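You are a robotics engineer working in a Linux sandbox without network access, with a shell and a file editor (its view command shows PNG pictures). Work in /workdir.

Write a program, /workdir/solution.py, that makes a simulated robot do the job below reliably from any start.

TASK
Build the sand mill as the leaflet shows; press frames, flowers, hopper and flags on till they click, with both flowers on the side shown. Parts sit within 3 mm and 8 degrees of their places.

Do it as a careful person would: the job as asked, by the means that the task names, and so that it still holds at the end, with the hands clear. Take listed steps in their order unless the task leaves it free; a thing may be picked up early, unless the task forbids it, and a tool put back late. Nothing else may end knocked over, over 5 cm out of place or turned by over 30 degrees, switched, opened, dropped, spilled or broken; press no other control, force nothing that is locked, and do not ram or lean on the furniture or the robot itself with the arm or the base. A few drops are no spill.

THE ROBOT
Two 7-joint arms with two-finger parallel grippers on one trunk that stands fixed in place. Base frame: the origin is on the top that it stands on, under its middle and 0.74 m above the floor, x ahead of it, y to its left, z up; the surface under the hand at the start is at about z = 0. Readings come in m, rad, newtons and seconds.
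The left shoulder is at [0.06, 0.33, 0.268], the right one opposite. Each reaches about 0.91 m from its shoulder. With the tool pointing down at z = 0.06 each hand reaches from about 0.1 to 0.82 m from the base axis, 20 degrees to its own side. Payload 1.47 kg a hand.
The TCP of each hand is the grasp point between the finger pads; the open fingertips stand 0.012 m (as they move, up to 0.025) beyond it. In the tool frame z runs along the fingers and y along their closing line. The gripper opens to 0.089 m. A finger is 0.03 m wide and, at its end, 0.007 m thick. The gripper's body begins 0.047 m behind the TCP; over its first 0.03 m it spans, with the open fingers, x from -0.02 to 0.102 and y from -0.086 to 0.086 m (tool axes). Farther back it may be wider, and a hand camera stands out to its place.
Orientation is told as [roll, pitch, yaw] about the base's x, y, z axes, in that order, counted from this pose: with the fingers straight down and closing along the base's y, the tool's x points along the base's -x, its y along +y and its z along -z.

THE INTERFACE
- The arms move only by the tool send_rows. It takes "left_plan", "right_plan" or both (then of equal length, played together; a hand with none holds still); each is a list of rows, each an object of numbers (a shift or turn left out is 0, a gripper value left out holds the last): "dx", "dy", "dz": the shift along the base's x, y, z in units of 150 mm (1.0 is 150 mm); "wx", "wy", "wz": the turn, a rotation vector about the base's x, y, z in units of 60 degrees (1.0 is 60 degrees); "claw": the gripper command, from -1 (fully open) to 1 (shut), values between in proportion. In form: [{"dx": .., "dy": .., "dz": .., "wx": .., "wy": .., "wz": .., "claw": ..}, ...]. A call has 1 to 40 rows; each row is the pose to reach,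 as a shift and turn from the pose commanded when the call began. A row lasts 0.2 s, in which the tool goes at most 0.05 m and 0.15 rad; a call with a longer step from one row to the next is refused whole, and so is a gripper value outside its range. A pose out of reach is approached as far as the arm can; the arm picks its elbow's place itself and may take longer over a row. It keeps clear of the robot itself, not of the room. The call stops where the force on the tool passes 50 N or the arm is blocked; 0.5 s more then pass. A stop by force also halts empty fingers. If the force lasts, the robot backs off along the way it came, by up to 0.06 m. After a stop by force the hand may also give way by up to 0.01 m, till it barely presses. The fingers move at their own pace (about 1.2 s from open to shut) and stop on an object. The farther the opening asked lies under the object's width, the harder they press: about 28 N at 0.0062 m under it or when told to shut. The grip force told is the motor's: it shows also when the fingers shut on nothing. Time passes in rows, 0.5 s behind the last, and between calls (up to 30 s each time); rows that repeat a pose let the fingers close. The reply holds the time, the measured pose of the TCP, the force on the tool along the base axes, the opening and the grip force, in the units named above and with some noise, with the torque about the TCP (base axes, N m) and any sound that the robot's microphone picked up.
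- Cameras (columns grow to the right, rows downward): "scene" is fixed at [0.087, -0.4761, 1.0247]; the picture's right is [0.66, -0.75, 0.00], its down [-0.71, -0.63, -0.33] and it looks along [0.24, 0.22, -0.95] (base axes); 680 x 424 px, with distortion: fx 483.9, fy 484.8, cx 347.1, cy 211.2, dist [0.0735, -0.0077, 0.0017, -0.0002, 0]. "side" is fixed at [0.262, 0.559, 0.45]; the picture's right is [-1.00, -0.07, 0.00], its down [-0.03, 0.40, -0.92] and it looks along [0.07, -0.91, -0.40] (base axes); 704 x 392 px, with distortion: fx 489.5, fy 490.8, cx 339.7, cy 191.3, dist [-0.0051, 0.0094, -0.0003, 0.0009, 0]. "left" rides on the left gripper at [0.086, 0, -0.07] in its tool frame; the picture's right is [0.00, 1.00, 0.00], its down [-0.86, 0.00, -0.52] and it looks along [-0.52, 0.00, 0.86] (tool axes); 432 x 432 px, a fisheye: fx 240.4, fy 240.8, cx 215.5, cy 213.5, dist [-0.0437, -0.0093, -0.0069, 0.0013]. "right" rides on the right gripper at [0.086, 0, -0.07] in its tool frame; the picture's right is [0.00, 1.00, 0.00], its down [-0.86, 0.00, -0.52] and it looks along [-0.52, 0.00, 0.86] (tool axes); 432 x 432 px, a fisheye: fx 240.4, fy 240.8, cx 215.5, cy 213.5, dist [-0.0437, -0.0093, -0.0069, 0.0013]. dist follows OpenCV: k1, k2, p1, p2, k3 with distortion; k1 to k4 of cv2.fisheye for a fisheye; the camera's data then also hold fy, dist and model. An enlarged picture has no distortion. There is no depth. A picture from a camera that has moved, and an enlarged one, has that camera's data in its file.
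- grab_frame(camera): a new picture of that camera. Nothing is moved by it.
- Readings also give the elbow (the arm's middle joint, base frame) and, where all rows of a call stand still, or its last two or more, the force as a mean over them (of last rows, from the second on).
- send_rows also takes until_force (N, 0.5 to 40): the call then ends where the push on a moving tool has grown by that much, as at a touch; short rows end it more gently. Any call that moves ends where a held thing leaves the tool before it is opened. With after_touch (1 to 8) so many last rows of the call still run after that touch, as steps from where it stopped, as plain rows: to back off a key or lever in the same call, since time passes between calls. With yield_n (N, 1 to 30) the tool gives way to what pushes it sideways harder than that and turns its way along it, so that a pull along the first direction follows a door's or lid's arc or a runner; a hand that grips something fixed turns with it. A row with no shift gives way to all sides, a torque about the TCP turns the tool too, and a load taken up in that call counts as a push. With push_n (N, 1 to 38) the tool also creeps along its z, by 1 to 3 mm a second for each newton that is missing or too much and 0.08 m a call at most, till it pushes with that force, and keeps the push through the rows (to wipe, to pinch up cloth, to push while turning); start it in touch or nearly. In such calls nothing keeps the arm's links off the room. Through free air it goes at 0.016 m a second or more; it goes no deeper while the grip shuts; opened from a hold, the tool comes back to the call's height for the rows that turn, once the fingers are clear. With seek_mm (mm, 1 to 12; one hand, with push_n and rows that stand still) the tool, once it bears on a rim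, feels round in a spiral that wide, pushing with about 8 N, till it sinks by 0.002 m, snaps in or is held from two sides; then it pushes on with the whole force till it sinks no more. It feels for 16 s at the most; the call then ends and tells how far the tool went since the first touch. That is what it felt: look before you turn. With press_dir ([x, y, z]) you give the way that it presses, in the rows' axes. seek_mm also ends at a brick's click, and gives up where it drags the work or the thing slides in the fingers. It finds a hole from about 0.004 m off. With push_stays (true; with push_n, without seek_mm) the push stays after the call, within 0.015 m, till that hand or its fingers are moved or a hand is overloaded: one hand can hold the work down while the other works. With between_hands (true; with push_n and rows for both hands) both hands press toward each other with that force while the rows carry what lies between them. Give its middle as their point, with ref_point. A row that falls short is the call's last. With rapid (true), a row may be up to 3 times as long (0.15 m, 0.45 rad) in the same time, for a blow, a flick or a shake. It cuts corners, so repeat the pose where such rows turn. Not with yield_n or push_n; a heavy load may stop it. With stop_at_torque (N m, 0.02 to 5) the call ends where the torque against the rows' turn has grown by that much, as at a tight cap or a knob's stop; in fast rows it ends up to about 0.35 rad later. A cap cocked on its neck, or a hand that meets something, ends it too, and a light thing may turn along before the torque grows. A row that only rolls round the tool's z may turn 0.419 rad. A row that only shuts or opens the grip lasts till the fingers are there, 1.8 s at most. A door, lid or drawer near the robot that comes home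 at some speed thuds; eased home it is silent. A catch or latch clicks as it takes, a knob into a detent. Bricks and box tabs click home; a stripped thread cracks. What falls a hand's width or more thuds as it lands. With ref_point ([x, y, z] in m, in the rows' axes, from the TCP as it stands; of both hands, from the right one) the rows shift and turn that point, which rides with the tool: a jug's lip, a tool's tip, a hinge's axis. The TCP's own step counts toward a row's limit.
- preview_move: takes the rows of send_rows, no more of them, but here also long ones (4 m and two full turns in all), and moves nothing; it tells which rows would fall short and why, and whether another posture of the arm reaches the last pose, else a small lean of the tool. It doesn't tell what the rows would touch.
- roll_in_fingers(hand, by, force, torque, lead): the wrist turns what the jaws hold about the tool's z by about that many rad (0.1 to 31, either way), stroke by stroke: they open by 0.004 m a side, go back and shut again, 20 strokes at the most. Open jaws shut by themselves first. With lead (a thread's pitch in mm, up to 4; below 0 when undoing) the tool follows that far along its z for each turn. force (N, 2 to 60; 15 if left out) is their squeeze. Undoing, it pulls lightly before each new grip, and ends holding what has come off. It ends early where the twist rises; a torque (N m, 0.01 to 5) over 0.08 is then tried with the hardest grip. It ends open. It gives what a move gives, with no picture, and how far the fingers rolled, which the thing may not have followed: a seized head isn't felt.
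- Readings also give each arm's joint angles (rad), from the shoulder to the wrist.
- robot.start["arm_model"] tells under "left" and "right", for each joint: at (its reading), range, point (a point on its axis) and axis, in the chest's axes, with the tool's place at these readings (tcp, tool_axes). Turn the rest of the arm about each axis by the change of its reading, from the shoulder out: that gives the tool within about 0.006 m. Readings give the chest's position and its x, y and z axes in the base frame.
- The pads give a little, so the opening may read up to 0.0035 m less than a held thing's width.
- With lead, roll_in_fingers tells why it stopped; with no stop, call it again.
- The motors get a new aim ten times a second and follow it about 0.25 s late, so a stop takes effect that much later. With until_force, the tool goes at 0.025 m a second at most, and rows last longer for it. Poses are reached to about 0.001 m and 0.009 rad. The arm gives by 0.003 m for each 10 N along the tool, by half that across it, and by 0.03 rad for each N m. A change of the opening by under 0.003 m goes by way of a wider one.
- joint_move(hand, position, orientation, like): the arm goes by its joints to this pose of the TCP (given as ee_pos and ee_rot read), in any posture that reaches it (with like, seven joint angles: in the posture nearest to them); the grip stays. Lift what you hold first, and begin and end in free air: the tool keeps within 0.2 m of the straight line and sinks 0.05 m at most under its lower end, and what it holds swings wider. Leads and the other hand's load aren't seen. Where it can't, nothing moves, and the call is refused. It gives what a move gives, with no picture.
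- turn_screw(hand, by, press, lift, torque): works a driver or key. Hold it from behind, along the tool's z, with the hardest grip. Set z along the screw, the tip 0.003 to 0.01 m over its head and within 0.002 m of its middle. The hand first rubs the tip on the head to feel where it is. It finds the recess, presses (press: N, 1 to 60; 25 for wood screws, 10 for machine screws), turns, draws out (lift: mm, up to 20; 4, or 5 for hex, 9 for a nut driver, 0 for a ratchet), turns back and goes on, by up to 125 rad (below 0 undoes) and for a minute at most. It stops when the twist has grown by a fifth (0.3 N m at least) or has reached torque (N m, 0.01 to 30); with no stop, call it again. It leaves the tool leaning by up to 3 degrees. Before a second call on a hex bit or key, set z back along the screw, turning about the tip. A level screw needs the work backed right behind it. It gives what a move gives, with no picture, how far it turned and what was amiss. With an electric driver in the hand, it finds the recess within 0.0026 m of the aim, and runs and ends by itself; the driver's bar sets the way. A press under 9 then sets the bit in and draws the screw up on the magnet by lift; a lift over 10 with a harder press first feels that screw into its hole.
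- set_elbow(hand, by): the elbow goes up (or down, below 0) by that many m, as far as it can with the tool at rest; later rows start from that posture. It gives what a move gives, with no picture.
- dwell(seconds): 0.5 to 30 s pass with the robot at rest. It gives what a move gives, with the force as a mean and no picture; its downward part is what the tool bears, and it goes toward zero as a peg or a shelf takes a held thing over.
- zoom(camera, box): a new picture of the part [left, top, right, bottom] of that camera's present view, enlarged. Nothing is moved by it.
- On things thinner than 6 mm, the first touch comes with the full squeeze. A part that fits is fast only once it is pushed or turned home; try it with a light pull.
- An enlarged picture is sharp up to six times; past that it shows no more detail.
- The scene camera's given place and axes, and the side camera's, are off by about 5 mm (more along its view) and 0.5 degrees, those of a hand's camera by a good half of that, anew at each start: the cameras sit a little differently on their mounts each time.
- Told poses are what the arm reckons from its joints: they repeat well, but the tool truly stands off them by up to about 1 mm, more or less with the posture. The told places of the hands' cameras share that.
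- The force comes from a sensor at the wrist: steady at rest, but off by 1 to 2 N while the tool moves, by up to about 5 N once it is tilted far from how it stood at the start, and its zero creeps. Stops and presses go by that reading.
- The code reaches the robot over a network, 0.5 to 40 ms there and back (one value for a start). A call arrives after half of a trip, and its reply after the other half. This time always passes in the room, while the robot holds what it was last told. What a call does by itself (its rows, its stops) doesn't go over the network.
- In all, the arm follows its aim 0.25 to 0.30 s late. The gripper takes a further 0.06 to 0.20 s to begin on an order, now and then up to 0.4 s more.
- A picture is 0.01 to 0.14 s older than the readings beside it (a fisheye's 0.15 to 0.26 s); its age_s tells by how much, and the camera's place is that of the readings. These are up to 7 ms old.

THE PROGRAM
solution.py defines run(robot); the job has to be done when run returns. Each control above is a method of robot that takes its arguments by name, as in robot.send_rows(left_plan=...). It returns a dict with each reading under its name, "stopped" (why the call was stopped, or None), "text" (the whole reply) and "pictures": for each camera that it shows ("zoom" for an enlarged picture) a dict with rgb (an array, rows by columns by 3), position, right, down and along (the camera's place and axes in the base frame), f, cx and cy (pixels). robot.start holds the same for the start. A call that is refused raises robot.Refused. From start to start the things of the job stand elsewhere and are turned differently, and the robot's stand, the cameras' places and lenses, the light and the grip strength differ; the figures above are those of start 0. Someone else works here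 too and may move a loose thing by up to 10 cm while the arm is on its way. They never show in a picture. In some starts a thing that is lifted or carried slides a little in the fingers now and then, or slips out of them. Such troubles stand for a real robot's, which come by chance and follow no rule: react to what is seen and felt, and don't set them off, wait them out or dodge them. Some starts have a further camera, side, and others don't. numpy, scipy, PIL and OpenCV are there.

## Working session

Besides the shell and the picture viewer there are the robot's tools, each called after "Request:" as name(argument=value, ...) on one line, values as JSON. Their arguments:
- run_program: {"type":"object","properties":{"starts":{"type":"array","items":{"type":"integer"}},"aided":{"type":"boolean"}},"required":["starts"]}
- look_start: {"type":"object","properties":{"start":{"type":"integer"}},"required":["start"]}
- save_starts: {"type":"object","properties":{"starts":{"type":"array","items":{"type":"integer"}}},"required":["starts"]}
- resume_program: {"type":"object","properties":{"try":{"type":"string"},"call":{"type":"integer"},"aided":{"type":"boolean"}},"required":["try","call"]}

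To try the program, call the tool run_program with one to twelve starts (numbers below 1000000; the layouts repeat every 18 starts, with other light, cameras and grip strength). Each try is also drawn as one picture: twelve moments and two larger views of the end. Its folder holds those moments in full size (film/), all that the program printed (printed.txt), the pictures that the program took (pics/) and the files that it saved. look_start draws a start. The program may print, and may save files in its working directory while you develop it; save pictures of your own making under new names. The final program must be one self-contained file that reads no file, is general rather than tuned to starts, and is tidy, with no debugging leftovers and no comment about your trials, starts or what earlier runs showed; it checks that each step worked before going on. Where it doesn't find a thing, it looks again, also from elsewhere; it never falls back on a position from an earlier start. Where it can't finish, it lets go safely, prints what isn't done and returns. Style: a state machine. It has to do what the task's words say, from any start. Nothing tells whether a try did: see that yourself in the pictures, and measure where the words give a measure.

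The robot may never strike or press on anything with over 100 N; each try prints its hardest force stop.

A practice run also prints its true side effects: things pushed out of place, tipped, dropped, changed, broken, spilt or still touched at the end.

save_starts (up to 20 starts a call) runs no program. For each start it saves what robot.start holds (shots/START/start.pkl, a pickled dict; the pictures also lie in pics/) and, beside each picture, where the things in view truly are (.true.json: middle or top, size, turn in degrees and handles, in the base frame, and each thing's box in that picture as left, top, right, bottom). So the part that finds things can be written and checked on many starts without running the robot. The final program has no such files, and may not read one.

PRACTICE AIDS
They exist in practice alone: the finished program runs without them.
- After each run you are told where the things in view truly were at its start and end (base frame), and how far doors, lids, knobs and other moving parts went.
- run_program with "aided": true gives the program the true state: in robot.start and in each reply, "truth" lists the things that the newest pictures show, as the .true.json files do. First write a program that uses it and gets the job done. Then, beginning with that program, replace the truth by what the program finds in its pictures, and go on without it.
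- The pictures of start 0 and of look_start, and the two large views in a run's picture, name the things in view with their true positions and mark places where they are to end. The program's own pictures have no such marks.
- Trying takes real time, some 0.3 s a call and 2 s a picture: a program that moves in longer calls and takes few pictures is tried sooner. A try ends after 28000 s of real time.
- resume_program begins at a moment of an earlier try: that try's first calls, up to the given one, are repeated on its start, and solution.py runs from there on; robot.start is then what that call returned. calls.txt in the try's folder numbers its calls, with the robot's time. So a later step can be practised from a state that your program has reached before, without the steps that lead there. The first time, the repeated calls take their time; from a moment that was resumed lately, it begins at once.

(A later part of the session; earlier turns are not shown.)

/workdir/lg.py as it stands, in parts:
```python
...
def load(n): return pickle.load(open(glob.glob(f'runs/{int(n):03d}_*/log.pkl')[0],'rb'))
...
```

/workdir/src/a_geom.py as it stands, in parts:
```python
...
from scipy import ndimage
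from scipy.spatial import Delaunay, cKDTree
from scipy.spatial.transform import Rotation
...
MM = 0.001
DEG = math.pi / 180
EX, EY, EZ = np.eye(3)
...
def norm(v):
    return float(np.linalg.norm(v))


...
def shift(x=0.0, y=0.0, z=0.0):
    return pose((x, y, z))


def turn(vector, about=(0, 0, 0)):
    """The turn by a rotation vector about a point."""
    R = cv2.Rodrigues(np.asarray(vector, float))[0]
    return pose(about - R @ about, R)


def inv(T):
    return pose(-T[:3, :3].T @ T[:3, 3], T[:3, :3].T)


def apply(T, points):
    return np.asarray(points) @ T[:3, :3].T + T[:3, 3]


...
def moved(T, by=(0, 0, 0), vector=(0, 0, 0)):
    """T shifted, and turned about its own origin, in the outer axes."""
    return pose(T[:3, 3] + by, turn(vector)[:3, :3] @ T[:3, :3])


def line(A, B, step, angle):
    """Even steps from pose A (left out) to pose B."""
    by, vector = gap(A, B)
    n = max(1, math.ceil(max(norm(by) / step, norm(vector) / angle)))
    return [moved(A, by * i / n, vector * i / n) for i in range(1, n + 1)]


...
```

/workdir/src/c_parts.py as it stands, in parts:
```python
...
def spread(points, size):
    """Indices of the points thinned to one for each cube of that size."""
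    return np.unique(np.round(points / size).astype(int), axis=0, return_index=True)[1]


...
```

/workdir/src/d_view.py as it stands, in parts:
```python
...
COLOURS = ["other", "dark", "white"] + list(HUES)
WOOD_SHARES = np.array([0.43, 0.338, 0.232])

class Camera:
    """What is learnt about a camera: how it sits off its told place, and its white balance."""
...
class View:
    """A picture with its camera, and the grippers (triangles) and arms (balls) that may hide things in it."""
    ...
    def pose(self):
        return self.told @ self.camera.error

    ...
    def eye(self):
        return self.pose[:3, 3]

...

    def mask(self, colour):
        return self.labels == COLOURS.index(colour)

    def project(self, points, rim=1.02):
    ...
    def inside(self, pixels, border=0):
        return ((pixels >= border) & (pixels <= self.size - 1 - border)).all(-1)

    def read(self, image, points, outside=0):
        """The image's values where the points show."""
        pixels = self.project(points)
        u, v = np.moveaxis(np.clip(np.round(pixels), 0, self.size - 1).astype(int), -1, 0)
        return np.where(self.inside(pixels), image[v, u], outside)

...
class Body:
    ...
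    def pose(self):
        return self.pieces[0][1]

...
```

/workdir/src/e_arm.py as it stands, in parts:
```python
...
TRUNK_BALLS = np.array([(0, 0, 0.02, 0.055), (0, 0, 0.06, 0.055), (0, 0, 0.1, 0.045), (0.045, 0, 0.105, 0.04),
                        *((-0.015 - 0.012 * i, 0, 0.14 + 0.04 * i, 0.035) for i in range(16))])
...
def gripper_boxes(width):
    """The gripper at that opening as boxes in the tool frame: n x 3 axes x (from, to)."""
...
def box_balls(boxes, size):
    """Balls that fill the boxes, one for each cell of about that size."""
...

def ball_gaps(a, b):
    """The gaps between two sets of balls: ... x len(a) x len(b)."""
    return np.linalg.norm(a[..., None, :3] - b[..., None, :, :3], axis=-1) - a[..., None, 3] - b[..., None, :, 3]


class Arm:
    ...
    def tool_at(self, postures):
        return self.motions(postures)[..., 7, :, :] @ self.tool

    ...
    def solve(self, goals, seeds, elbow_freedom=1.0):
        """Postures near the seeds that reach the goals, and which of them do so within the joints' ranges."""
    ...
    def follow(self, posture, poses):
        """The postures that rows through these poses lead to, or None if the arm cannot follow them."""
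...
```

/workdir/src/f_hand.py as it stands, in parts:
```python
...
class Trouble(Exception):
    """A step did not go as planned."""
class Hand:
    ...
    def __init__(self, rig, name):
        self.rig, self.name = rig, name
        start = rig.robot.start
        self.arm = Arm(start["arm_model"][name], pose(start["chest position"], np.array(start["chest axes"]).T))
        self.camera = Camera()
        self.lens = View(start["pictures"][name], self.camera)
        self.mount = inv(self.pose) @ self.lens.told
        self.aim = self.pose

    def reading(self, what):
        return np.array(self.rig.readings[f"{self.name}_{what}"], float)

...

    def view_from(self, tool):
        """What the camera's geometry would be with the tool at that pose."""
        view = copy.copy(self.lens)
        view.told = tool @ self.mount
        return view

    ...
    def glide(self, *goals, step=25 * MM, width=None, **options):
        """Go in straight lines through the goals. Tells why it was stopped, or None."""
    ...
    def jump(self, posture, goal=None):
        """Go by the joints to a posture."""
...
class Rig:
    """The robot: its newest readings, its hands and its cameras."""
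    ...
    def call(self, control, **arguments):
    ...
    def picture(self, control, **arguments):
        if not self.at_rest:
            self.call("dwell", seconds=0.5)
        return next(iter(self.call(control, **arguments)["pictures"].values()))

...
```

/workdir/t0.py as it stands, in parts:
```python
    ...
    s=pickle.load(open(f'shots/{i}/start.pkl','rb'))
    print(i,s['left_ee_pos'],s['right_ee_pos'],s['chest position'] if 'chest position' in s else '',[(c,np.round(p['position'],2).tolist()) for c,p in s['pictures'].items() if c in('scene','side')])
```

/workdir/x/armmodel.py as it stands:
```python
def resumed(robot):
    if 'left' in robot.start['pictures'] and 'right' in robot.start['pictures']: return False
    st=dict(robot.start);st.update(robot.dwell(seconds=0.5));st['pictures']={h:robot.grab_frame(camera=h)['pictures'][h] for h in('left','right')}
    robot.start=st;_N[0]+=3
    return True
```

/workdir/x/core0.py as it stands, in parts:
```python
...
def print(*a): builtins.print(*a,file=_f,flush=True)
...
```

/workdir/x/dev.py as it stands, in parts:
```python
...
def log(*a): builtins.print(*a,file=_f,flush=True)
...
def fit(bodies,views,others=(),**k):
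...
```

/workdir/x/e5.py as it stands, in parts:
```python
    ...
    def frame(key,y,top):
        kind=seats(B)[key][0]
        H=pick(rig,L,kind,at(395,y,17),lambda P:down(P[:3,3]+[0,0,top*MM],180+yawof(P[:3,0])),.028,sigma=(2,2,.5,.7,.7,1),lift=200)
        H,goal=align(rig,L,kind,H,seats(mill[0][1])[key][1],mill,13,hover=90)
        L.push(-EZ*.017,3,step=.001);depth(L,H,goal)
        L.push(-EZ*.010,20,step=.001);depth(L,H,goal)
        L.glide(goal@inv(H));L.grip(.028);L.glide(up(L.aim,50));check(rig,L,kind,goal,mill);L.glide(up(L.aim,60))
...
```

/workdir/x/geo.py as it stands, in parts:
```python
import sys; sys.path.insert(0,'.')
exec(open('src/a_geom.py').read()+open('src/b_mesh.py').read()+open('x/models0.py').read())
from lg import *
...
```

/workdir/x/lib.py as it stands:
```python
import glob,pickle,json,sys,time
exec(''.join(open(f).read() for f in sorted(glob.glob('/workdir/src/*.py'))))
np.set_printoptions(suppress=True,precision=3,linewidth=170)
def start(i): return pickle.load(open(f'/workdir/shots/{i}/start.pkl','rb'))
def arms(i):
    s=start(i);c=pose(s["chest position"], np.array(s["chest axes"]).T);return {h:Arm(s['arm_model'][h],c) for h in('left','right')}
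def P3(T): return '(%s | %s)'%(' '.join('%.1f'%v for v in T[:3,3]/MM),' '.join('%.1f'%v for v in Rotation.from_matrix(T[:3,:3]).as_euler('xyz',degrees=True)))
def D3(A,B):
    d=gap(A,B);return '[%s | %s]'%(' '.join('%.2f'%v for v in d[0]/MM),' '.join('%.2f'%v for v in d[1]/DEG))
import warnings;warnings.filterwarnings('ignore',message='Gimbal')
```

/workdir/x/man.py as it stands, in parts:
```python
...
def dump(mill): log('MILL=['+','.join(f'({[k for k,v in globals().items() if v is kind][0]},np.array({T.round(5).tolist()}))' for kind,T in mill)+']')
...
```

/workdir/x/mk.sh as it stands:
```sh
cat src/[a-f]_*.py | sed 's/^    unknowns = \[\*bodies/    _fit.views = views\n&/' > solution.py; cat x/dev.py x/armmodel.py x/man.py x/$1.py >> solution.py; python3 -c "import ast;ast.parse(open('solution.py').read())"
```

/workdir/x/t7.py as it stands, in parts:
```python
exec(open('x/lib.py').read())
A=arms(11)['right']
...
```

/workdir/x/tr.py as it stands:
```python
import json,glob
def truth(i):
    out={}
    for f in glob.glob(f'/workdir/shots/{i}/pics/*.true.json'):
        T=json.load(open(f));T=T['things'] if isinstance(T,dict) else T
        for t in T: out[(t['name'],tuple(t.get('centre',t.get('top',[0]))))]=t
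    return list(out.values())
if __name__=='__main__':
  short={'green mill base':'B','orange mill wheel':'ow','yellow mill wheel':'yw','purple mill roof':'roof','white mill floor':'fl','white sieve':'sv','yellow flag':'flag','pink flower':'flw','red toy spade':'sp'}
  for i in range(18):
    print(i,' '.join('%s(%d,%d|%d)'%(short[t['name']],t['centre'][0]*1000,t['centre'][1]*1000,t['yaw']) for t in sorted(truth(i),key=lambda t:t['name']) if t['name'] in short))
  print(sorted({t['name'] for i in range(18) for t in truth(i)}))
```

View /workdir/m2.png

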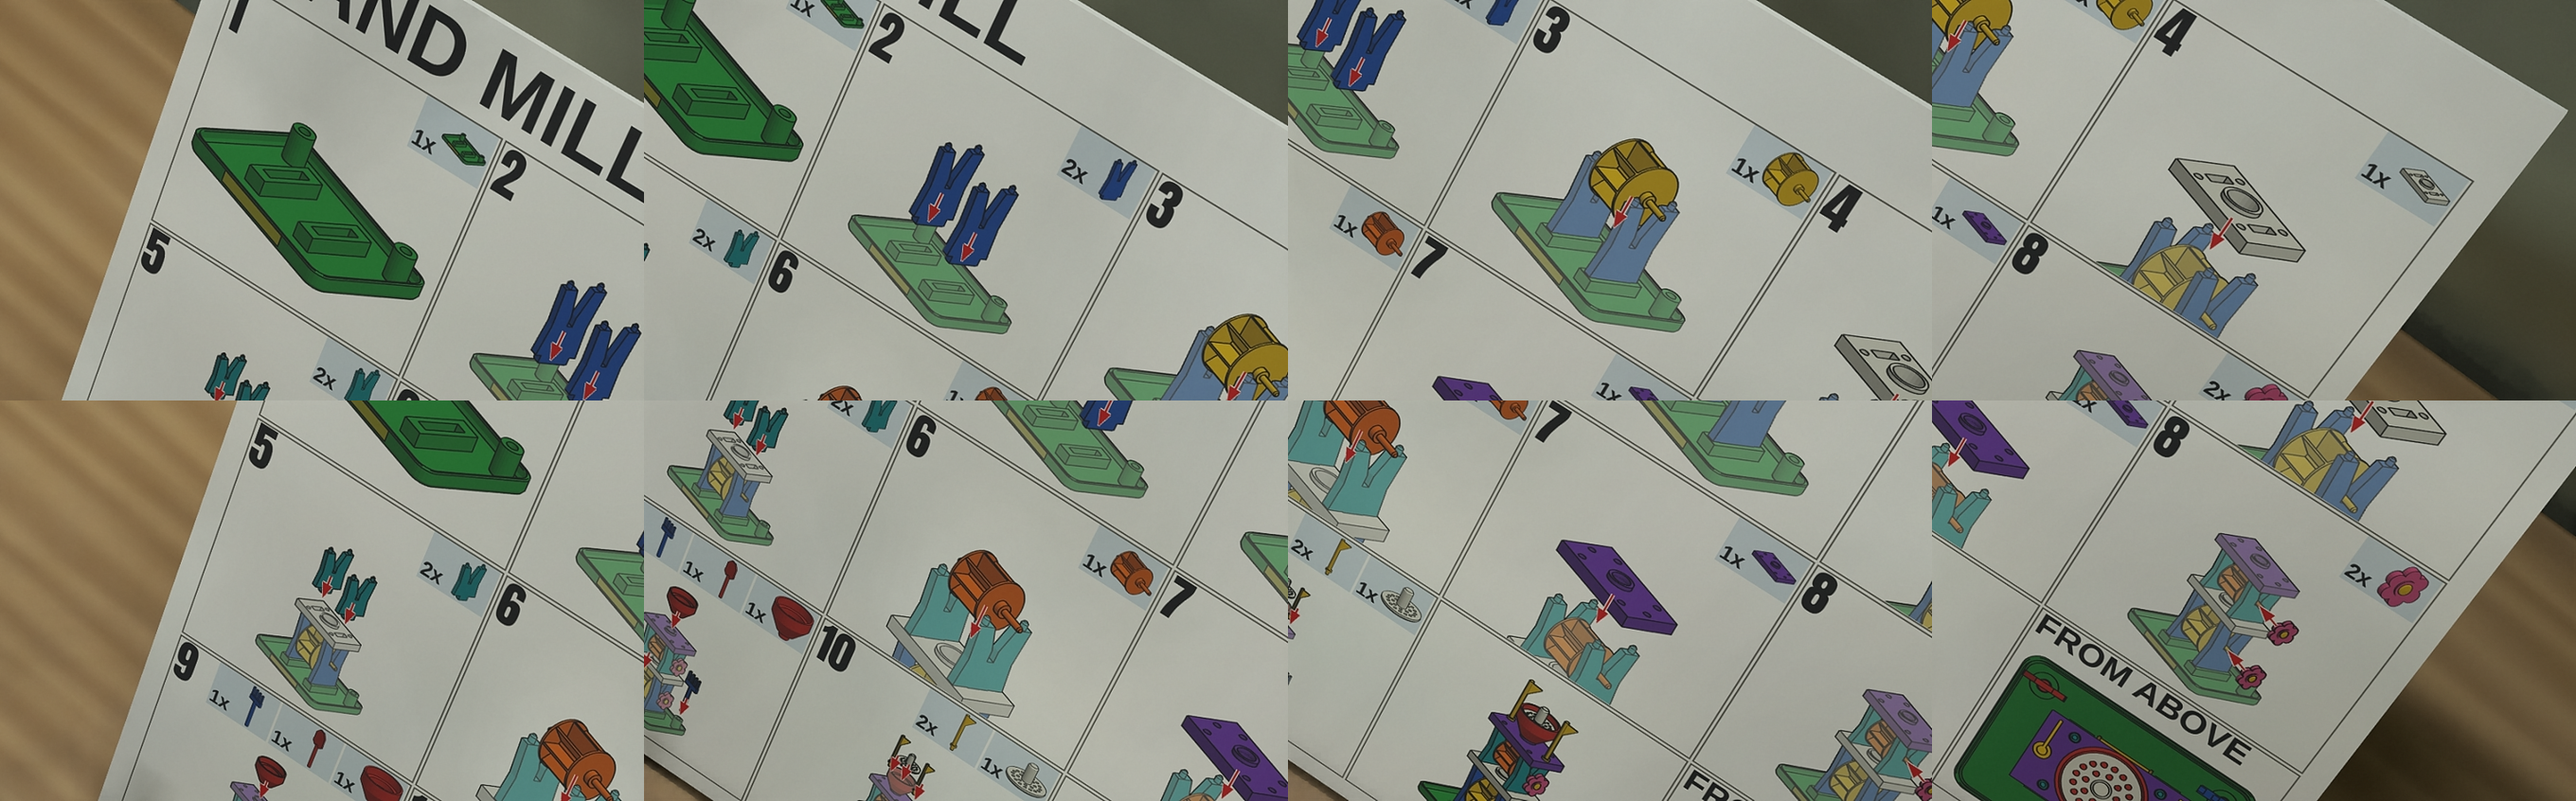

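View /workdir/runs/017_start11/film.png

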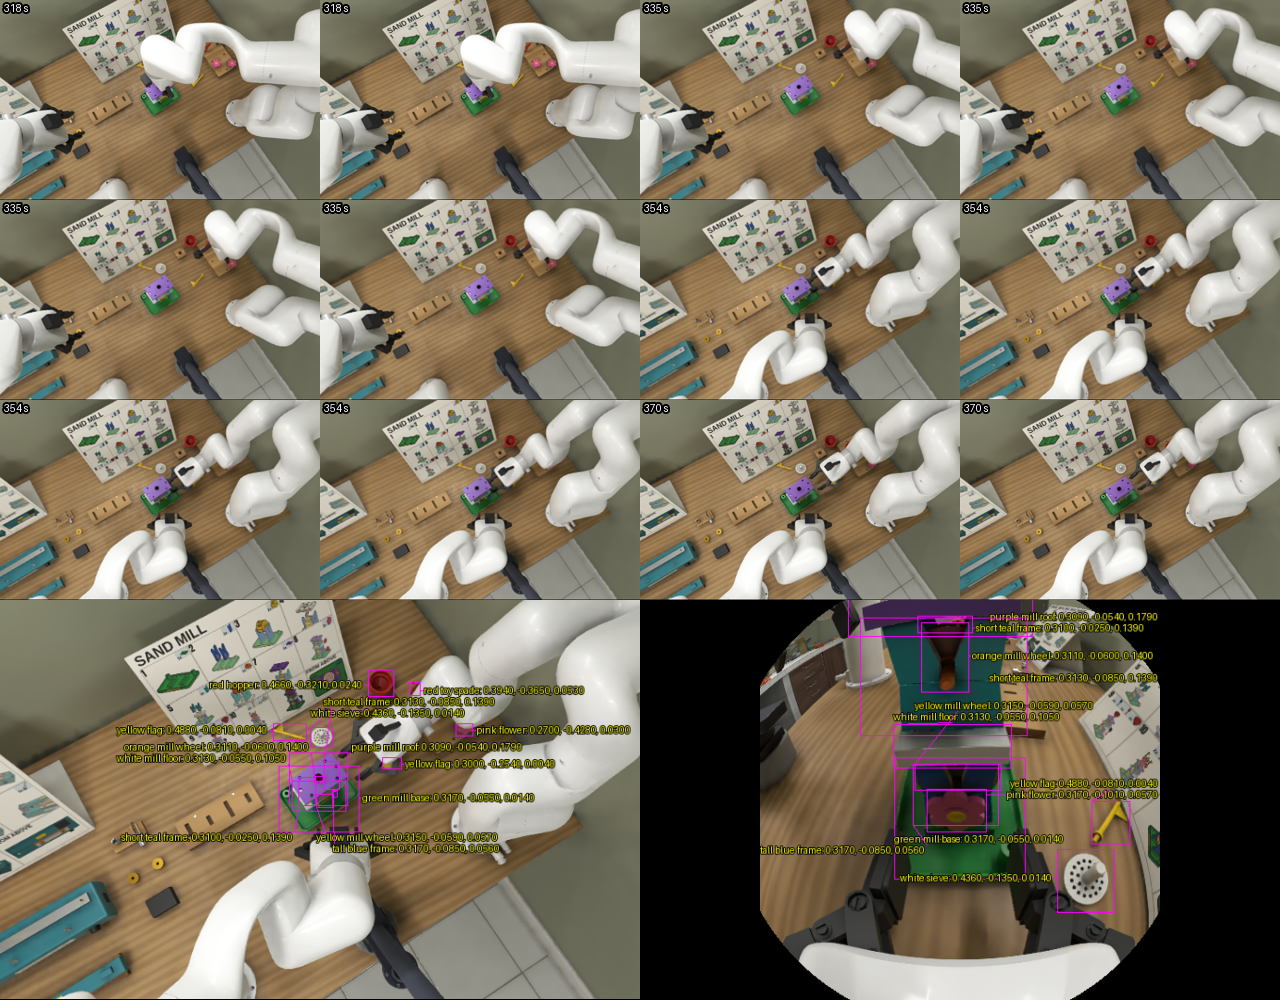

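```bash
cd /workdir
cat > x/t8.py <<'EOF'
exec(open('x/lib.py').read())
ims=[]
xs,ys=np.arange(-.3,.9,.004),np.arange(-1.0,1.0,.004)
P=np.stack(np.meshgrid(xs,ys,[0.],indexing='ij'),-1)[:,:,0]
for i in range(18):
    s=start(i);row=[];W=[];S=[]
    for n,p in s['pictures'].items():
        c=Camera();v=View(p,c)
        px=v.project(P[(P[...,0]>.05)&(P[...,0]<.55)&(np.abs(P[...,1])<.45)]);px=px[v.inside(px)].astype(int)
        rgb=cv2.GaussianBlur(v.rgb,(0,0),1)[px[:,1],px[:,0]].astype(float)+1
        sh=rgb/rgb.sum(1,keepdims=True);k=np.linalg.norm(sh-WOOD_SHARES,axis=1)<.07
        if k.sum()>200:
            m=np.median(rgb[k],0);c.gains=WOOD_SHARES/m*370
        row.append(f'{n} {k.sum()}/{len(k)} {c.gains.round(2)}')
        if n=='side': continue
        l=v.read(v.labels,P,1);W.append(l==COLOURS.index('wood'));S.append(l==0)
    W=np.array(W);S=np.array(S)
    print(i,*row,s['right_ee_pos'],s['left_ee_pos'],arms(i)['right'].shoulder)
    ims.append((np.moveaxis(W,0,-1)*200+np.moveaxis(S,0,-1)*50).astype(np.uint8)[::-1,::-1])
cv2.imwrite('m0.png',np.concatenate([np.concatenate(ims[r*4:r*4+4]+[0*ims[0]]*(4-len(ims[r*4:r*4+4])),1) for r in range(5)]))
EOF
python3 x/t8.py
```

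```text
0 scene 16367/28064 [1.22 1.16 1.13] right 5500/14707 [0.93 0.83 0.78] left 11705/17571 [1.   0.91 0.88] side 11321/17815 [1.08 1.02 1.02] [0.0662, -0.6236, 0.2636] [0.4626, -0.0115, 0.3196] [ 0.06  -0.33   0.268]
1 scene 20497/28125 [1.07 1.19 1.3 ] right 7483/10641 [1.14 1.13 1.14] left 9937/13600 [1.4  1.42 1.53] side 16278/24493 [1.24 1.29 1.41] [0.4532, -0.3257, 0.257] [0.4881, 0.1093, 0.2743] [ 0.06  -0.33   0.268]
2 scene 16915/28125 [1.56 1.47 1.41] right 8911/12771 [0.99 0.96 0.96] left 9134/14205 [0.98 0.93 0.94] side 15673/25276 [1.21 1.17 1.21] [0.4247, -0.3046, 0.2706] [0.4606, 0.0498, 0.2375] [ 0.06  -0.33   0.268]
3 scene 18302/28125 [1.34 1.39 1.45] right 7656/11453 [0.99 0.95 0.95] left 14138/20135 [0.92 0.93 0.95] side 14224/23730 [1.05 1.06 1.14] [0.4205, -0.3161, 0.2378] [0.3884, 0.0515, 0.2798] [ 0.06  -0.33   0.268]
4 scene 15864/25516 [1.33 1.32 1.28] right 7918/11860 [0.94 0.89 0.85] left 16205/21519 [0.85 0.8  0.77] side 16500/22494 [1.25 1.23 1.18] [0.367, -0.5307, 0.3306] [0.3891, -0.0423, 0.3155] [ 0.06  -0.33   0.268]
5 scene 21377/28125 [1.24 1.2  1.19] right 12227/16192 [0.96 0.93 0.9 ] left 11435/15338 [1.04 1.01 1.  ] side 11936/25612 [1.28 1.26 1.28] [0.3883, -0.2514, 0.281] [0.4483, 0.1144, 0.2671] [ 0.06  -0.33   0.268]
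6 scene 17452/26919 [1.3  1.3  1.32] right 9956/13664 [0.83 0.78 0.76] left 11255/14693 [1.01 0.98 0.99] side 15378/22200 [0.81 0.83 0.88] [0.3967, -0.428, 0.3365] [0.463, -0.0134, 0.2455] [ 0.06  -0.33   0.268]
7 scene 12641/28125 [1.08 1.06 1.03] right 13291/18821 [1.01 0.99 0.99] left 15350/21512 [1.06 1.08 1.11] side 17777/27128 [1.38 1.39 1.48] [0.3361, -0.3568, 0.3461] [0.3905, 0.0309, 0.316] [ 0.06  -0.33   0.268]
8 scene 20217/28125 [1.34 1.34 1.36] right 12083/16365 [1.08 1.05 1.05] left 13588/17838 [0.89 0.88 0.89] side 15797/25617 [1.21 1.23 1.32] [0.3476, -0.4053, 0.336] [0.4625, 0.0128, 0.3277] [ 0.06  -0.33   0.268]
9 scene 18510/27430 [1.49 1.56 1.68] right 11925/15879 [0.96 0.97 1.  ] left 17457/21969 [0.99 1.03 1.14] side 15817/22894 [1.25 1.28 1.41] [0.3935, -0.3205, 0.3202] [0.3897, 0.0384, 0.3298] [ 0.06  -0.33   0.268]
10 scene 11509/28125 [1.12 1.12 1.21] right 7500/11183 [0.96 0.96 1.  ] left 9113/14956 [1.02 1.04 1.11] side 14965/26633 [1.25 1.29 1.45] [0.4185, -0.3705, 0.2596] [0.4615, 0.0334, 0.2508] [ 0.06  -0.33   0.268]
11 scene 18042/27908 [1.46 1.49 1.53] right 13642/19110 [0.87 0.89 0.92] left 13527/18309 [1.04 1.06 1.09] side 14616/22677 [1.25 1.21 1.24] [0.3033, -0.3498, 0.3125] [0.4625, -0.0115, 0.3405] [ 0.06  -0.33   0.268]
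12 scene 19685/28053 [1.47 1.47 1.48] right 11382/15956 [0.99 0.95 0.94] left 9828/13652 [1.17 1.19 1.23] side 14383/22600 [1.17 1.16 1.23] [0.3631, -0.3916, 0.3338] [0.4882, 0.0498, 0.2595] [ 0.06  -0.33   0.268]
13 scene 17846/27790 [1.09 1.03 1.  ] right 6622/12722 [1.17 1.12 1.16] left 15602/21662 [1.07 1.04 1.1 ] side 8072/12988 [1.06 1.07 1.18] [0.0682, -0.7303, 0.3043] [0.3854, -0.0689, 0.3186] [ 0.06  -0.33   0.268]
14 scene 21251/28125 [1.08 1.18 1.3 ] right 12889/17864 [1.06 1.09 1.19] left 10280/14757 [1.15 1.14 1.21] side 19200/28125 [1.23 1.29 1.48] [0.3813, -0.2619, 0.3149] [0.4546, 0.0838, 0.2518] [ 0.06  -0.33   0.268]
15 scene 19146/28125 [1.25 1.2  1.19] right 10241/13741 [0.99 0.95 0.93] left 17015/21940 [0.95 0.93 0.93] side 11820/22064 [1.28 1.28 1.36] [0.3648, -0.4371, 0.3144] [0.3873, -0.0594, 0.3278] [ 0.06  -0.33   0.268]
16 scene 19719/28125 [1.16 1.19 1.23] right 8847/12716 [1.03 1.01 1.  ] left 12246/16622 [0.91 0.91 0.92] side 16156/23727 [1.06 1.14 1.23] [0.4154, -0.3706, 0.2982] [0.4617, 0.022, 0.2917] [ 0.06  -0.33   0.268]
17 scene 12273/28125 [0.94 0.94 0.9 ] right 11212/16838 [0.96 0.94 0.92] left 14076/20314 [1.03 1.03 1.02] side 10548/24357 [1.24 1.25 1.3 ] [0.3721, -0.3527, 0.3377] [0.3899, -0.0366, 0.2855] [ 0.06  -0.33   0.268]
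```

View /workdir/m0.png

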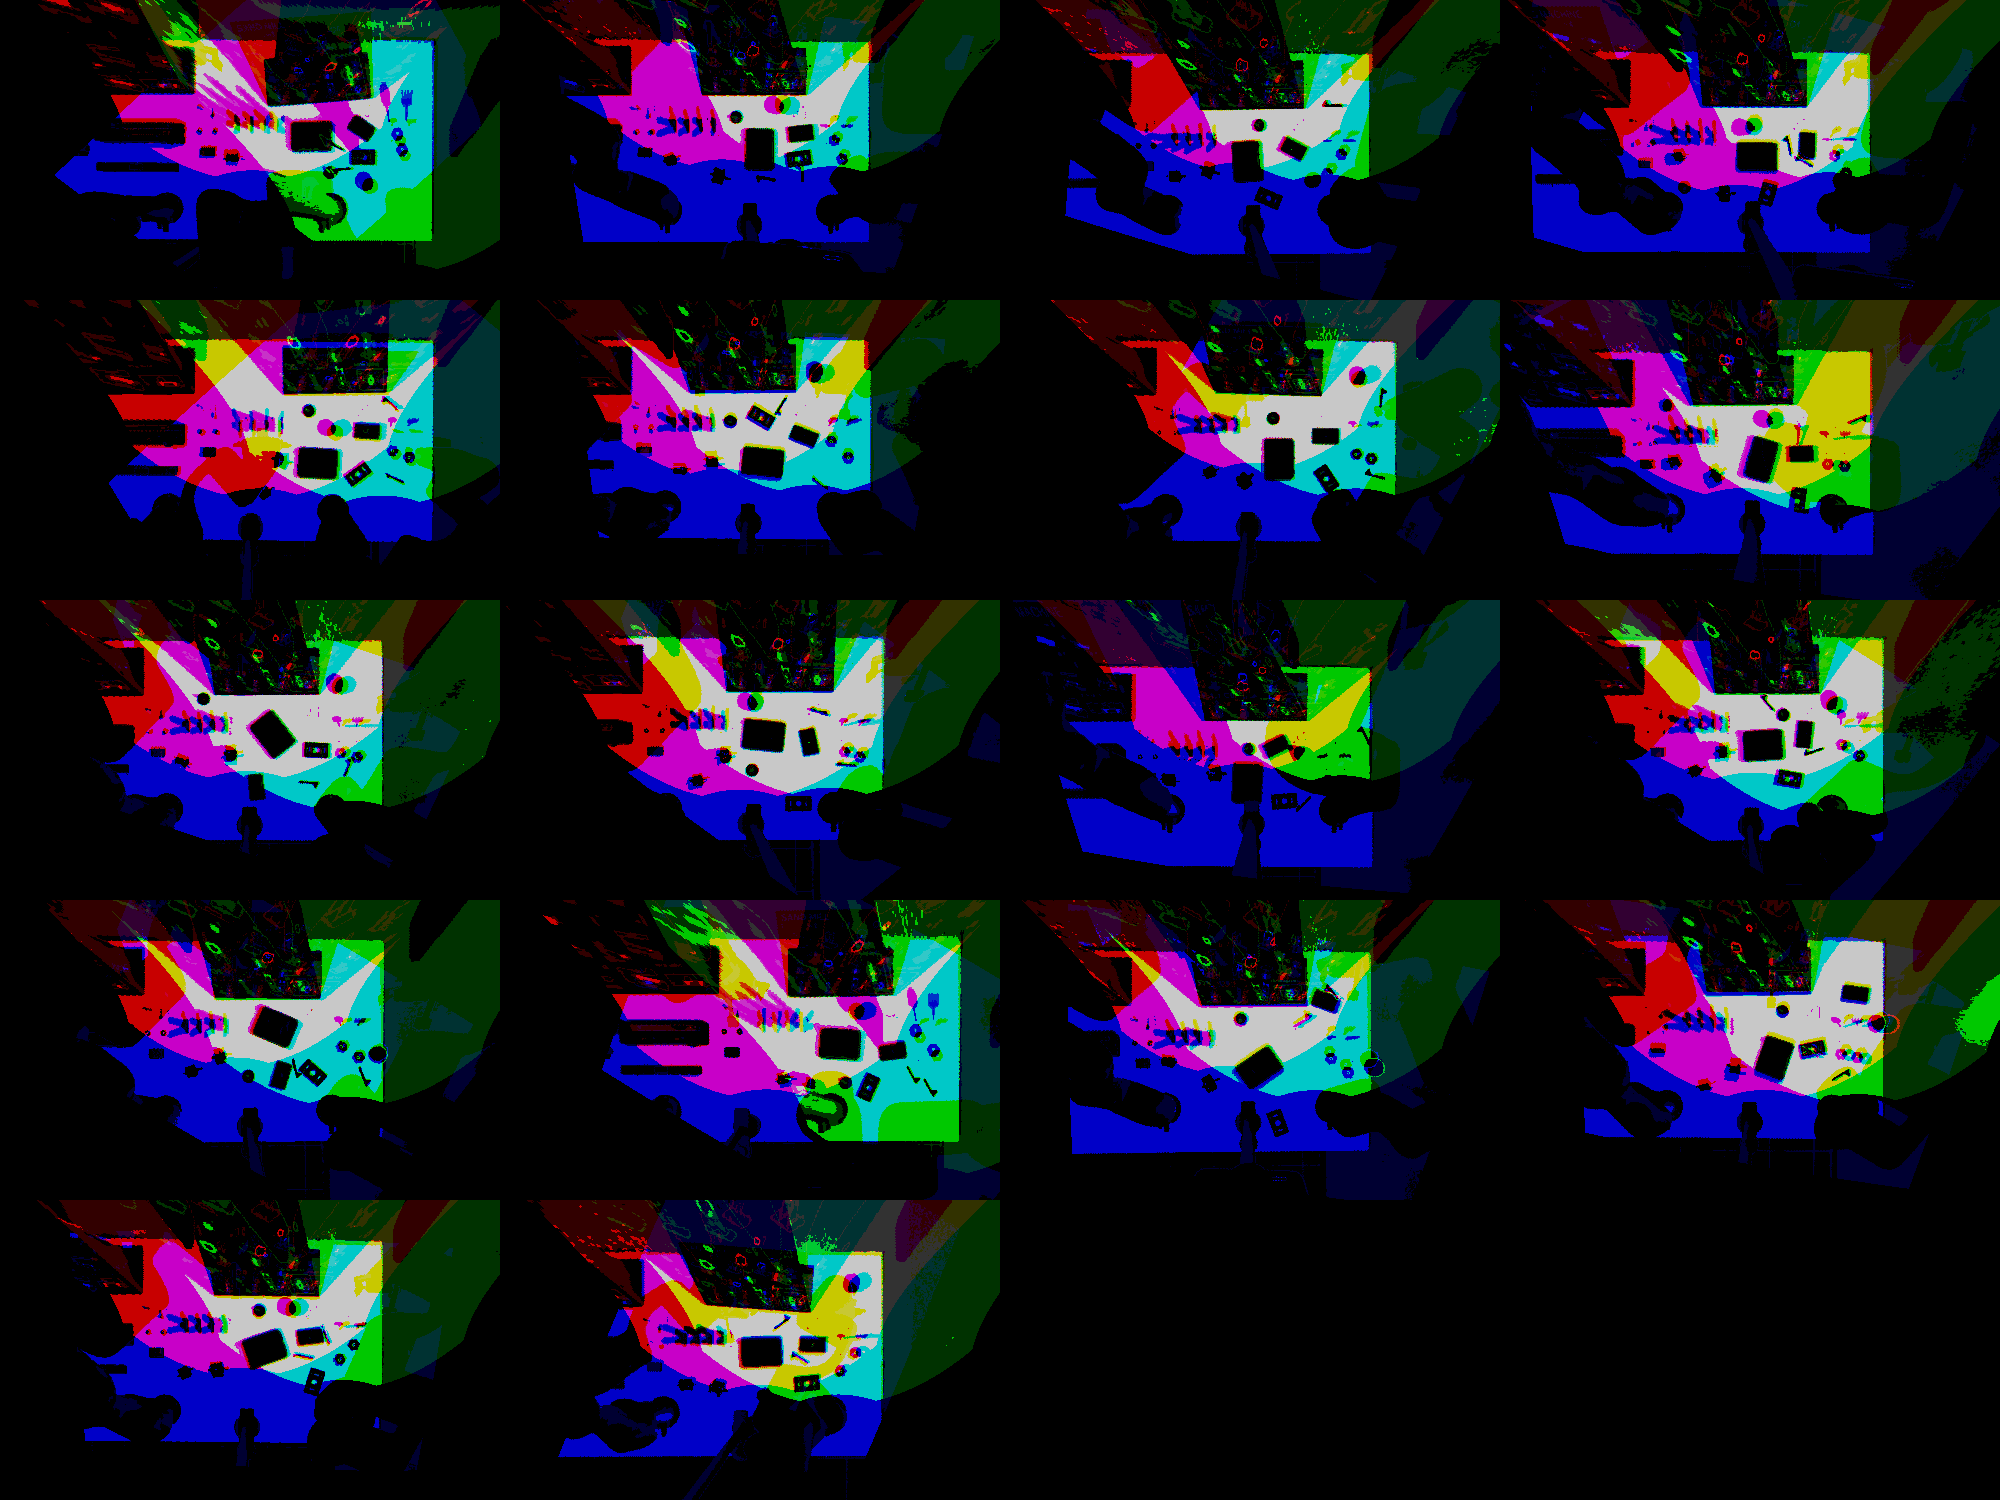

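```bash
cd /workdir && python3 - <<'EOF'
import re
def sub(f,a,b):
    s=open(f).read();assert a in s,(f,a);open(f,'w').write(s.replace(a,b,1))
sub('src/a_geom.py','from scipy.spatial import Delaunay, cKDTree','from scipy.sparse.csgraph import dijkstra\nfrom scipy.spatial import ConvexHull, Delaunay, cKDTree')
sub('src/d_view.py','''    def mask(self, colour):''','''    def balance(self, table_points):
        """Set the camera's white balance by the wood that shows at these points."""
        pixels = self.project(table_points)
        u, v = pixels[self.inside(pixels)].astype(int).T
        rgb = cv2.GaussianBlur(self.rgb, (0, 0), 1)[v, u] + 1.0
        wood = rgb[np.linalg.norm(rgb / rgb.sum(1, keepdims=True) - WOOD / WOOD.sum(), axis=1) < 0.07]
        if len(wood) > 200:
            self.camera.gains, self._labels = WOOD / np.median(wood, 0), None

    def mask(self, colour):''')
sub('src/d_view.py','WOOD_SHARES = np.array([0.43, 0.338, 0.232])','WOOD = np.array([159.0, 125.0, 86.0])')
sub('src/e_arm.py','''def ball_gaps(a, b):''','''def balls_at(T, balls):
    """The balls at one pose or at many."""
    centres = balls[:, :3] @ T[..., :3, :3].swapaxes(-1, -2) + T[..., None, :3, 3]
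    return np.concatenate([centres, np.broadcast_to(balls[:, 3:], centres[..., :1].shape)], -1)


def ball_gaps(a, b):''')
sub('src/e_arm.py','''    return np.linalg.norm(a[..., None, :3] - b[..., None, :, :3], axis=-1) - a[..., None, 3] - b[..., None, :, 3]''',
'''    p, q = a[..., :3], b[..., :3].swapaxes(-1, -2)
    squares = (p * p).sum(-1, keepdims=True) + (q * q).sum(-2, keepdims=True) - 2 * p @ q
    return np.sqrt(np.abs(squares)) - a[..., None, 3] - b[..., None, :, 3]''')
sub('src/f_hand.py','''        self.aim = self.pose

    def reading''','''        self.aim = self.pose
        self.load, self.hold = None, np.eye(4)   # the part in the fingers, and its pose in the tool frame

    def reading''')
sub('src/f_hand.py','''    def view_from(self, tool):''','''    def tool_balls(self):
        """Balls that hold the gripper and its load, in the tool frame."""
        balls = box_balls(gripper_boxes(self.width), 36 * MM)
        if self.load:
            skin = apply(self.hold, self.load.kind.skin)
            balls = np.r_[balls, [(*point, 10 * MM) for point in skin[spread(skin, 20 * MM)]]]
        return balls

    def balls(self, postures):
        tool = balls_at(self.arm.tool_at(postures), self.tool_balls())
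        return np.concatenate([self.arm.balls(postures), tool], -2)

    def looking(self, target, azimuth, elevation, distance):
        """The tool's pose that lets the camera look at the target along that bearing."""
        along = (turn(EZ * azimuth) @ turn(EY * elevation))[:3, 0]
        right = turn(EZ * azimuth)[:3, 1]
        return pose(target - along * distance, np.c_[right, np.cross(along, right), along]) @ inv(self.mount)

    def view_from(self, tool):''')
EOF
cat > src/h_world.py <<'EOF'
# ---------------------------------------------------------------------------
# What stands where
# ---------------------------------------------------------------------------

def lattice(*axes):
    return np.stack(np.meshgrid(*axes, indexing="ij"), -1)


def best_run(values):
    """First and last index of the run of values with the greatest sum."""
    sums = np.r_[0, np.cumsum(values)]
    end = int(np.argmax(sums - np.minimum.accumulate(sums)))
    return int(np.argmin(sums[:end + 1])), end - 1


def table_corners(views):
    """The least and the greatest x and y of the table's top."""
    xs, ys = np.arange(-0.4, 1.0, 4 * MM), np.arange(-1.3, 1.3, 4 * MM)
    labels = np.array([view.read(view.labels, lattice(xs, ys, [0])[:, :, 0], COLOURS.index("dark")) for view in views])
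    wood, wall = ((labels == COLOURS.index(name)).sum(0) for name in ("wood", "other"))
    votes = (wood - wall) / np.maximum(wood + wall, 1) - 0.1
    near, far = np.searchsorted(xs, (0.1, 0.6))
    for _ in range(2):
        right, left = best_run(votes[near:far].sum(0))
        near, far = best_run(votes[:, right:left].sum(1))
    return np.array([xs[near], ys[right]]), np.array([xs[far], ys[left]])


class World:
    """The table, with walls at its right and far edges, and the things on it."""

    def __init__(self, views):
        for view in views:
            view.balance(lattice(np.arange(0.05, 0.55, 0.01), np.arange(-0.45, 0.45, 0.01), [0]).reshape(-1, 3))
        self.low, self.high = table_corners(views)
        self.ground = 0.29   # all below is taken as filled until it has been looked at
        self.parts = []
        self.clutter = np.zeros((0, 3))

    def points(self, without=()):
        return np.concatenate([self.clutter] + [part.skin for part in self.parts if part not in without])

    def wall_gaps(self, points):
        return np.minimum(points[..., 1] - self.low[1], self.high[0] - points[..., 0])


EOF
cat > src/i_move.py <<'EOF'
# ---------------------------------------------------------------------------
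# Free ways for the arms
# ---------------------------------------------------------------------------

JOINT_LEVERS = np.array([0.5, 0.55, 0.45, 0.45, 0.25, 0.28, 0.1])   # about how far each joint swings things


class Space:
    """The room that one arm has, as things stand now."""

    def __init__(self, world, hand, avoid=np.zeros((0, 4))):
        self.world, self.hand, self.arm = world, hand, hand.arm
        points = world.points(without=[h.load for h in hand.rig.hands])
        self.things = cKDTree(np.r_[points[spread(points, 7 * MM)], [-EZ]])
        self.avoid = np.r_[TRUNK_BALLS, avoid]
        self.tool = hand.tool_balls()

    def spare(self, postures, at_work=False):
        """For each posture, the least gap beyond the margins. At work the gripper may be near things."""
        links = np.r_[self.arm.links, np.full(len(self.tool), 7)]
        balls = np.concatenate([self.arm.balls(postures), balls_at(self.arm.tool_at(postures), self.tool)], 1)
        outer = balls[:, (links >= 3) & (links < (7 if at_work else 8))]
        centres, radii = outer[..., :3], outer[..., 3]
        upper = balls[:, links == 2]
        gaps = [self.world.wall_gaps(centres) - radii - (12 if at_work else 22) * MM,
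                self.world.wall_gaps(upper[..., :3]) - upper[..., 3] - 8 * MM,
                centres[..., 2] - radii - self.world.ground - 15 * MM,
                self.things.query(centres, distance_upper_bound=0.085)[0] - radii - 14 * MM,
                ball_gaps(balls[:, links >= 2], self.avoid).min(2) - 20 * MM,
                ball_gaps(balls[:, links >= 5], balls[:, links <= 2]).min(2) - (32 if at_work else 25) * MM,
                ball_gaps(balls[:, links == 7], balls[:, (links == 3) | (links == 4)]).min(2) - 20 * MM]
        return np.concatenate(gaps, 1).min(1)

    def passable(self, a, b, allowances):
        """Whether the straight way between two postures is free. At its ends it may be as tight as allowed."""
        length = norm((b - a) * JOINT_LEVERS)
        along = np.linspace(0, length, 2 + int(length / 0.015))
        least = sum(allowance * np.clip(1.3 - d / 0.08, 0, 1) for allowance, d in zip(allowances, (along, length - along)))
        postures = np.linspace(a, b, len(along))
        return all((self.spare(postures[part]) >= least[part]).all() for part in (slice(None, None, 5), slice(None)))

    def route(self, goal):
        """Postures to pass on a free way to the goal posture, or None."""
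        ends = np.array([self.hand.posture, goal])
        allowances = np.minimum(self.spare(ends) - 2 * MM, 0)
        if self.passable(*ends, allowances):
            return [goal]
        nodes = np.r_[ends, self.byways(ends)]
        allowances = np.r_[allowances, np.zeros(len(nodes) - 2)]
        lengths = np.linalg.norm((nodes[:, None] - nodes) * JOINT_LEVERS, axis=2) + 0.12
        lengths[0, 1] = lengths[1, 0] = 0
        free = set()
        for _ in range(1200):
            before = dijkstra(lengths, indices=0, return_predecessors=True)[1]
            way = [1]
            while way[0] > 0:
                way.insert(0, before[way[0]])
            if way[0] < 0:
                break
            for i, j in zip(way, way[1:]):
                if (i, j) not in free and not self.passable(nodes[i], nodes[j], allowances[[i, j]]):
                    lengths[i, j] = lengths[j, i] = 0
                    for k in {i, j} - {0, 1}:
                        lengths[k] *= 1.1
                    break
                free.add((i, j))
            else:
                return list(nodes[way[1:]])
        return None

    def byways(self, ends):
        """Free postures above, behind and between two postures."""
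        tools = self.arm.tool_at(ends)
        raised = [(moved(T @ shift(z=-back), EZ * rise), q) for T, q in zip(tools, ends)
                  for back in (0, 0.05, 0.12) for rise in (0.02, 0.07, 0.14, 0.24)]
        postures, good = self.arm.solve(*map(np.array, zip(*raised)))
        spreads = np.linspace(0.02, 0.4, 500)[:, None] / np.maximum(JOINT_LEVERS, 0.3)
        scattered = ends[0] + RANDOM.random((500, 1)) * (ends[1] - ends[0]) + RANDOM.normal(size=(500, 7)) * spreads
        scattered = np.clip(scattered, self.arm.limits[:, 0] + 0.15, self.arm.limits[:, 1] - 0.15)
        postures = np.r_[postures[good], scattered]
        places = self.arm.tool_at(postures)[:, :3, 3]
        postures = postures[(self.spare(postures) > 5 * MM) & (places[:, 0] > self.world.low[0]) & (places[:, 2] < 0.6)]
        return np.r_[postures[:60], RANDOM.permutation(postures[60:])[:60]]

    def work(self, poses):
        """The easiest postures in which rows lead through the poses, or None."""
        rows = [T for A, B in zip(poses, poses[1:]) for T in line(A, B, 0.03, 0.2)]
        for posture in self.arm.postures(poses[0]):
            if self.spare(posture[None], at_work=True)[0] > 0:
                path = self.arm.follow(posture, rows)
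                if path is not None and self.spare(path, at_work=True).min() > 0:
                    return path
        return None


def travel(world, hand, posture, goal=None):
    """Take a hand round everything to a posture, or to the goal pose in about that posture."""
    other = hand.rig.other(hand)
    route = Space(world, hand, other.balls(other.posture)).route(posture)
    if route is None:
        raise Trouble(f"no free way for the {hand.name} arm")
    while route:
        tools = hand.arm.tool_at(np.linspace(hand.posture, route[0], 9))[:, :3, 3]
        bulge = np.linalg.norm(tools - np.linspace(tools[0], tools[-1], 9), axis=1).max()
        if bulge > 0.12 or tools[[0, -1], 2].min() - tools[:, 2].min() > 0.03:
            route.insert(0, (hand.posture + route[0]) / 2)
        else:
            hand.jump(route.pop(0), None if route else goal)


EOF
sed -i 's/^TOOL_DOWN = .*/&\nRANDOM = np.random.default_rng(0)/' src/a_geom.py
sed -i 's/\[a-f\]_/[a-z]_/' x/mk.sh
cat > x/e10.py <<'EOF'
def run(robot):
    rig=Rig(robot);L,R=rig.hands
    scene=Camera();V0=[h.lens for h in rig.hands]+[View(robot.start['pictures']['scene'],scene)]
    W=World(V0);log('table',W.low,W.high)
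    D=[]
    def shot(h,cam=None):
        p=rig.picture('grab_frame',camera=cam or h.name);D.append((cam or h.name,p,[(g.posture,g.pose,g.width) for g in rig.hands]))
    def visit(h,T):
        o=rig.other(h);S=Space(W,h,o.balls(o.posture))
        for q in h.arm.postures(T):
            if S.spare(q[None])[0]>0:
                try: travel(W,h,q,T);return True
                except Trouble as e: log('TROUBLE',e)
        return False
    for h in rig.hands:
        if h.pose[2,3]<.35: h.glide(moved(h.aim,EZ*(.35-h.pose[2,3])))
    visit(L,L.looking(np.array([.3,.25,0]),-20*DEG,70*DEG,.48))
    mid=(W.low[1]+.35)/2
    for h,ys in((R,np.linspace(mid,W.low[1]+.12,4)),(L,np.linspace(.3,mid+.05,4))):
        m=h.arm.mirror
        for y,(x,azs) in zip(ys,[(.2,(150,120,180)),(.4,(10,40,-20)),(.18,(-140,-170,-110)),(.38,(-60,-90,-30))] if h is R else [(.4,(0,30,-30)),(.2,(-150,180,-120)),(.2,(140,110,170)),(.38,(50,80,20))]):
            if any(visit(h,h.looking(np.array([x,y,0]),az*m*DEG,el*DEG,.46/math.sin(el*DEG))) for az in azs for el in(72,62)): shot(h)
            else: log('NO STATION',h.name,y)
        shot(h,'scene')
    pickle.dump((robot.start,D),open('D.pkl','wb'))
    rig.call('zoom',camera='left',box=[100,100,332,332])
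EOF
sh x/mk.sh e10; python3 - <<'EOF'
exec(open('/workdir/x/lib.py').read())
for i in range(18):
    s=start(i);t=time.time();W=World([View(s['pictures'][n],Camera()) for n in('left','right','scene')]);print(i,W.low,W.high,round(time.time()-t,2))
print([a.mirror for a in arms(0).values()],arms(0)['right'].limits)
EOF
```

```text
0 [-0.064 -0.736] [0.732 0.732] 0.22
1 [-0.068 -0.476] [0.728 0.684] 0.22
2 [-0.116 -0.476] [0.68  0.728] 0.21
3 [-0.108 -0.48 ] [0.684 0.872] 0.22
4 [-0.064 -0.732] [0.736 0.532] 0.21
5 [-0.056 -0.48 ] [0.736 0.624] 0.22
6 [-0.064 -0.58 ] [0.732 0.424] 0.21
7 [-0.116 -0.48 ] [0.688 0.772] 0.23
8 [-0.06  -0.528] [0.732 0.488] 0.21
9 [-0.06  -0.532] [0.744 0.504] 0.23
10 [-0.168 -0.488] [0.628 0.7  ] 0.22
11 [-0.06  -0.532] [0.736 0.476] 0.21
12 [-0.068 -0.532] [0.732 0.492] 0.2
13 [-0.068 -0.836] [0.74  0.544] 0.21
14 [-0.112 -0.48 ] [0.688 0.716] 0.2
15 [-0.052 -0.532] [0.732 0.476] 0.21
16 [-0.068 -0.528] [0.732 0.504] 0.21
17 [-0.124 -0.528] [0.684 0.472] 0.21
[np.float64(-1.0), np.float64(1.0)] [[-3.054  3.054]
 [-2.025  2.059]
 [-3.054  3.054]
 [-0.052  3.159]
 [-3.054  3.054]
 [-1.658  3.107]
 [-3.054  3.054]]
```

```bash
cd /workdir && ls src runs | tail -20 && tail -30 solution.py | head -8
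```

```text
017_start11
018_start11
019_start11
020_start11
021_start11
022_start11
023_start11
024_start11
025_start11
026_start11

src:
a_geom.py
b_mesh.py
c_parts.py
d_view.py
e_arm.py
f_hand.py
h_world.py
i_move.py
    pickle.dump(D,open('D.pkl','wb'))
def loaded(h,G,F,lever=None):
    by,v=h.arm.give(h.posture,np.array(F,float),G[:3,2]*.025 if lever is None else lever);return moved(G,by,v)
def heard(rig): return ','.join(re.findall('heard: (.*)',rig.readings['text']))
def run(robot):
    rig=Rig(robot);L,R=rig.hands
    scene=Camera();V0=[h.lens for h in rig.hands]+[View(robot.start['pictures']['scene'],scene)]
    W=World(V0);log('table',W.low,W.high)
```

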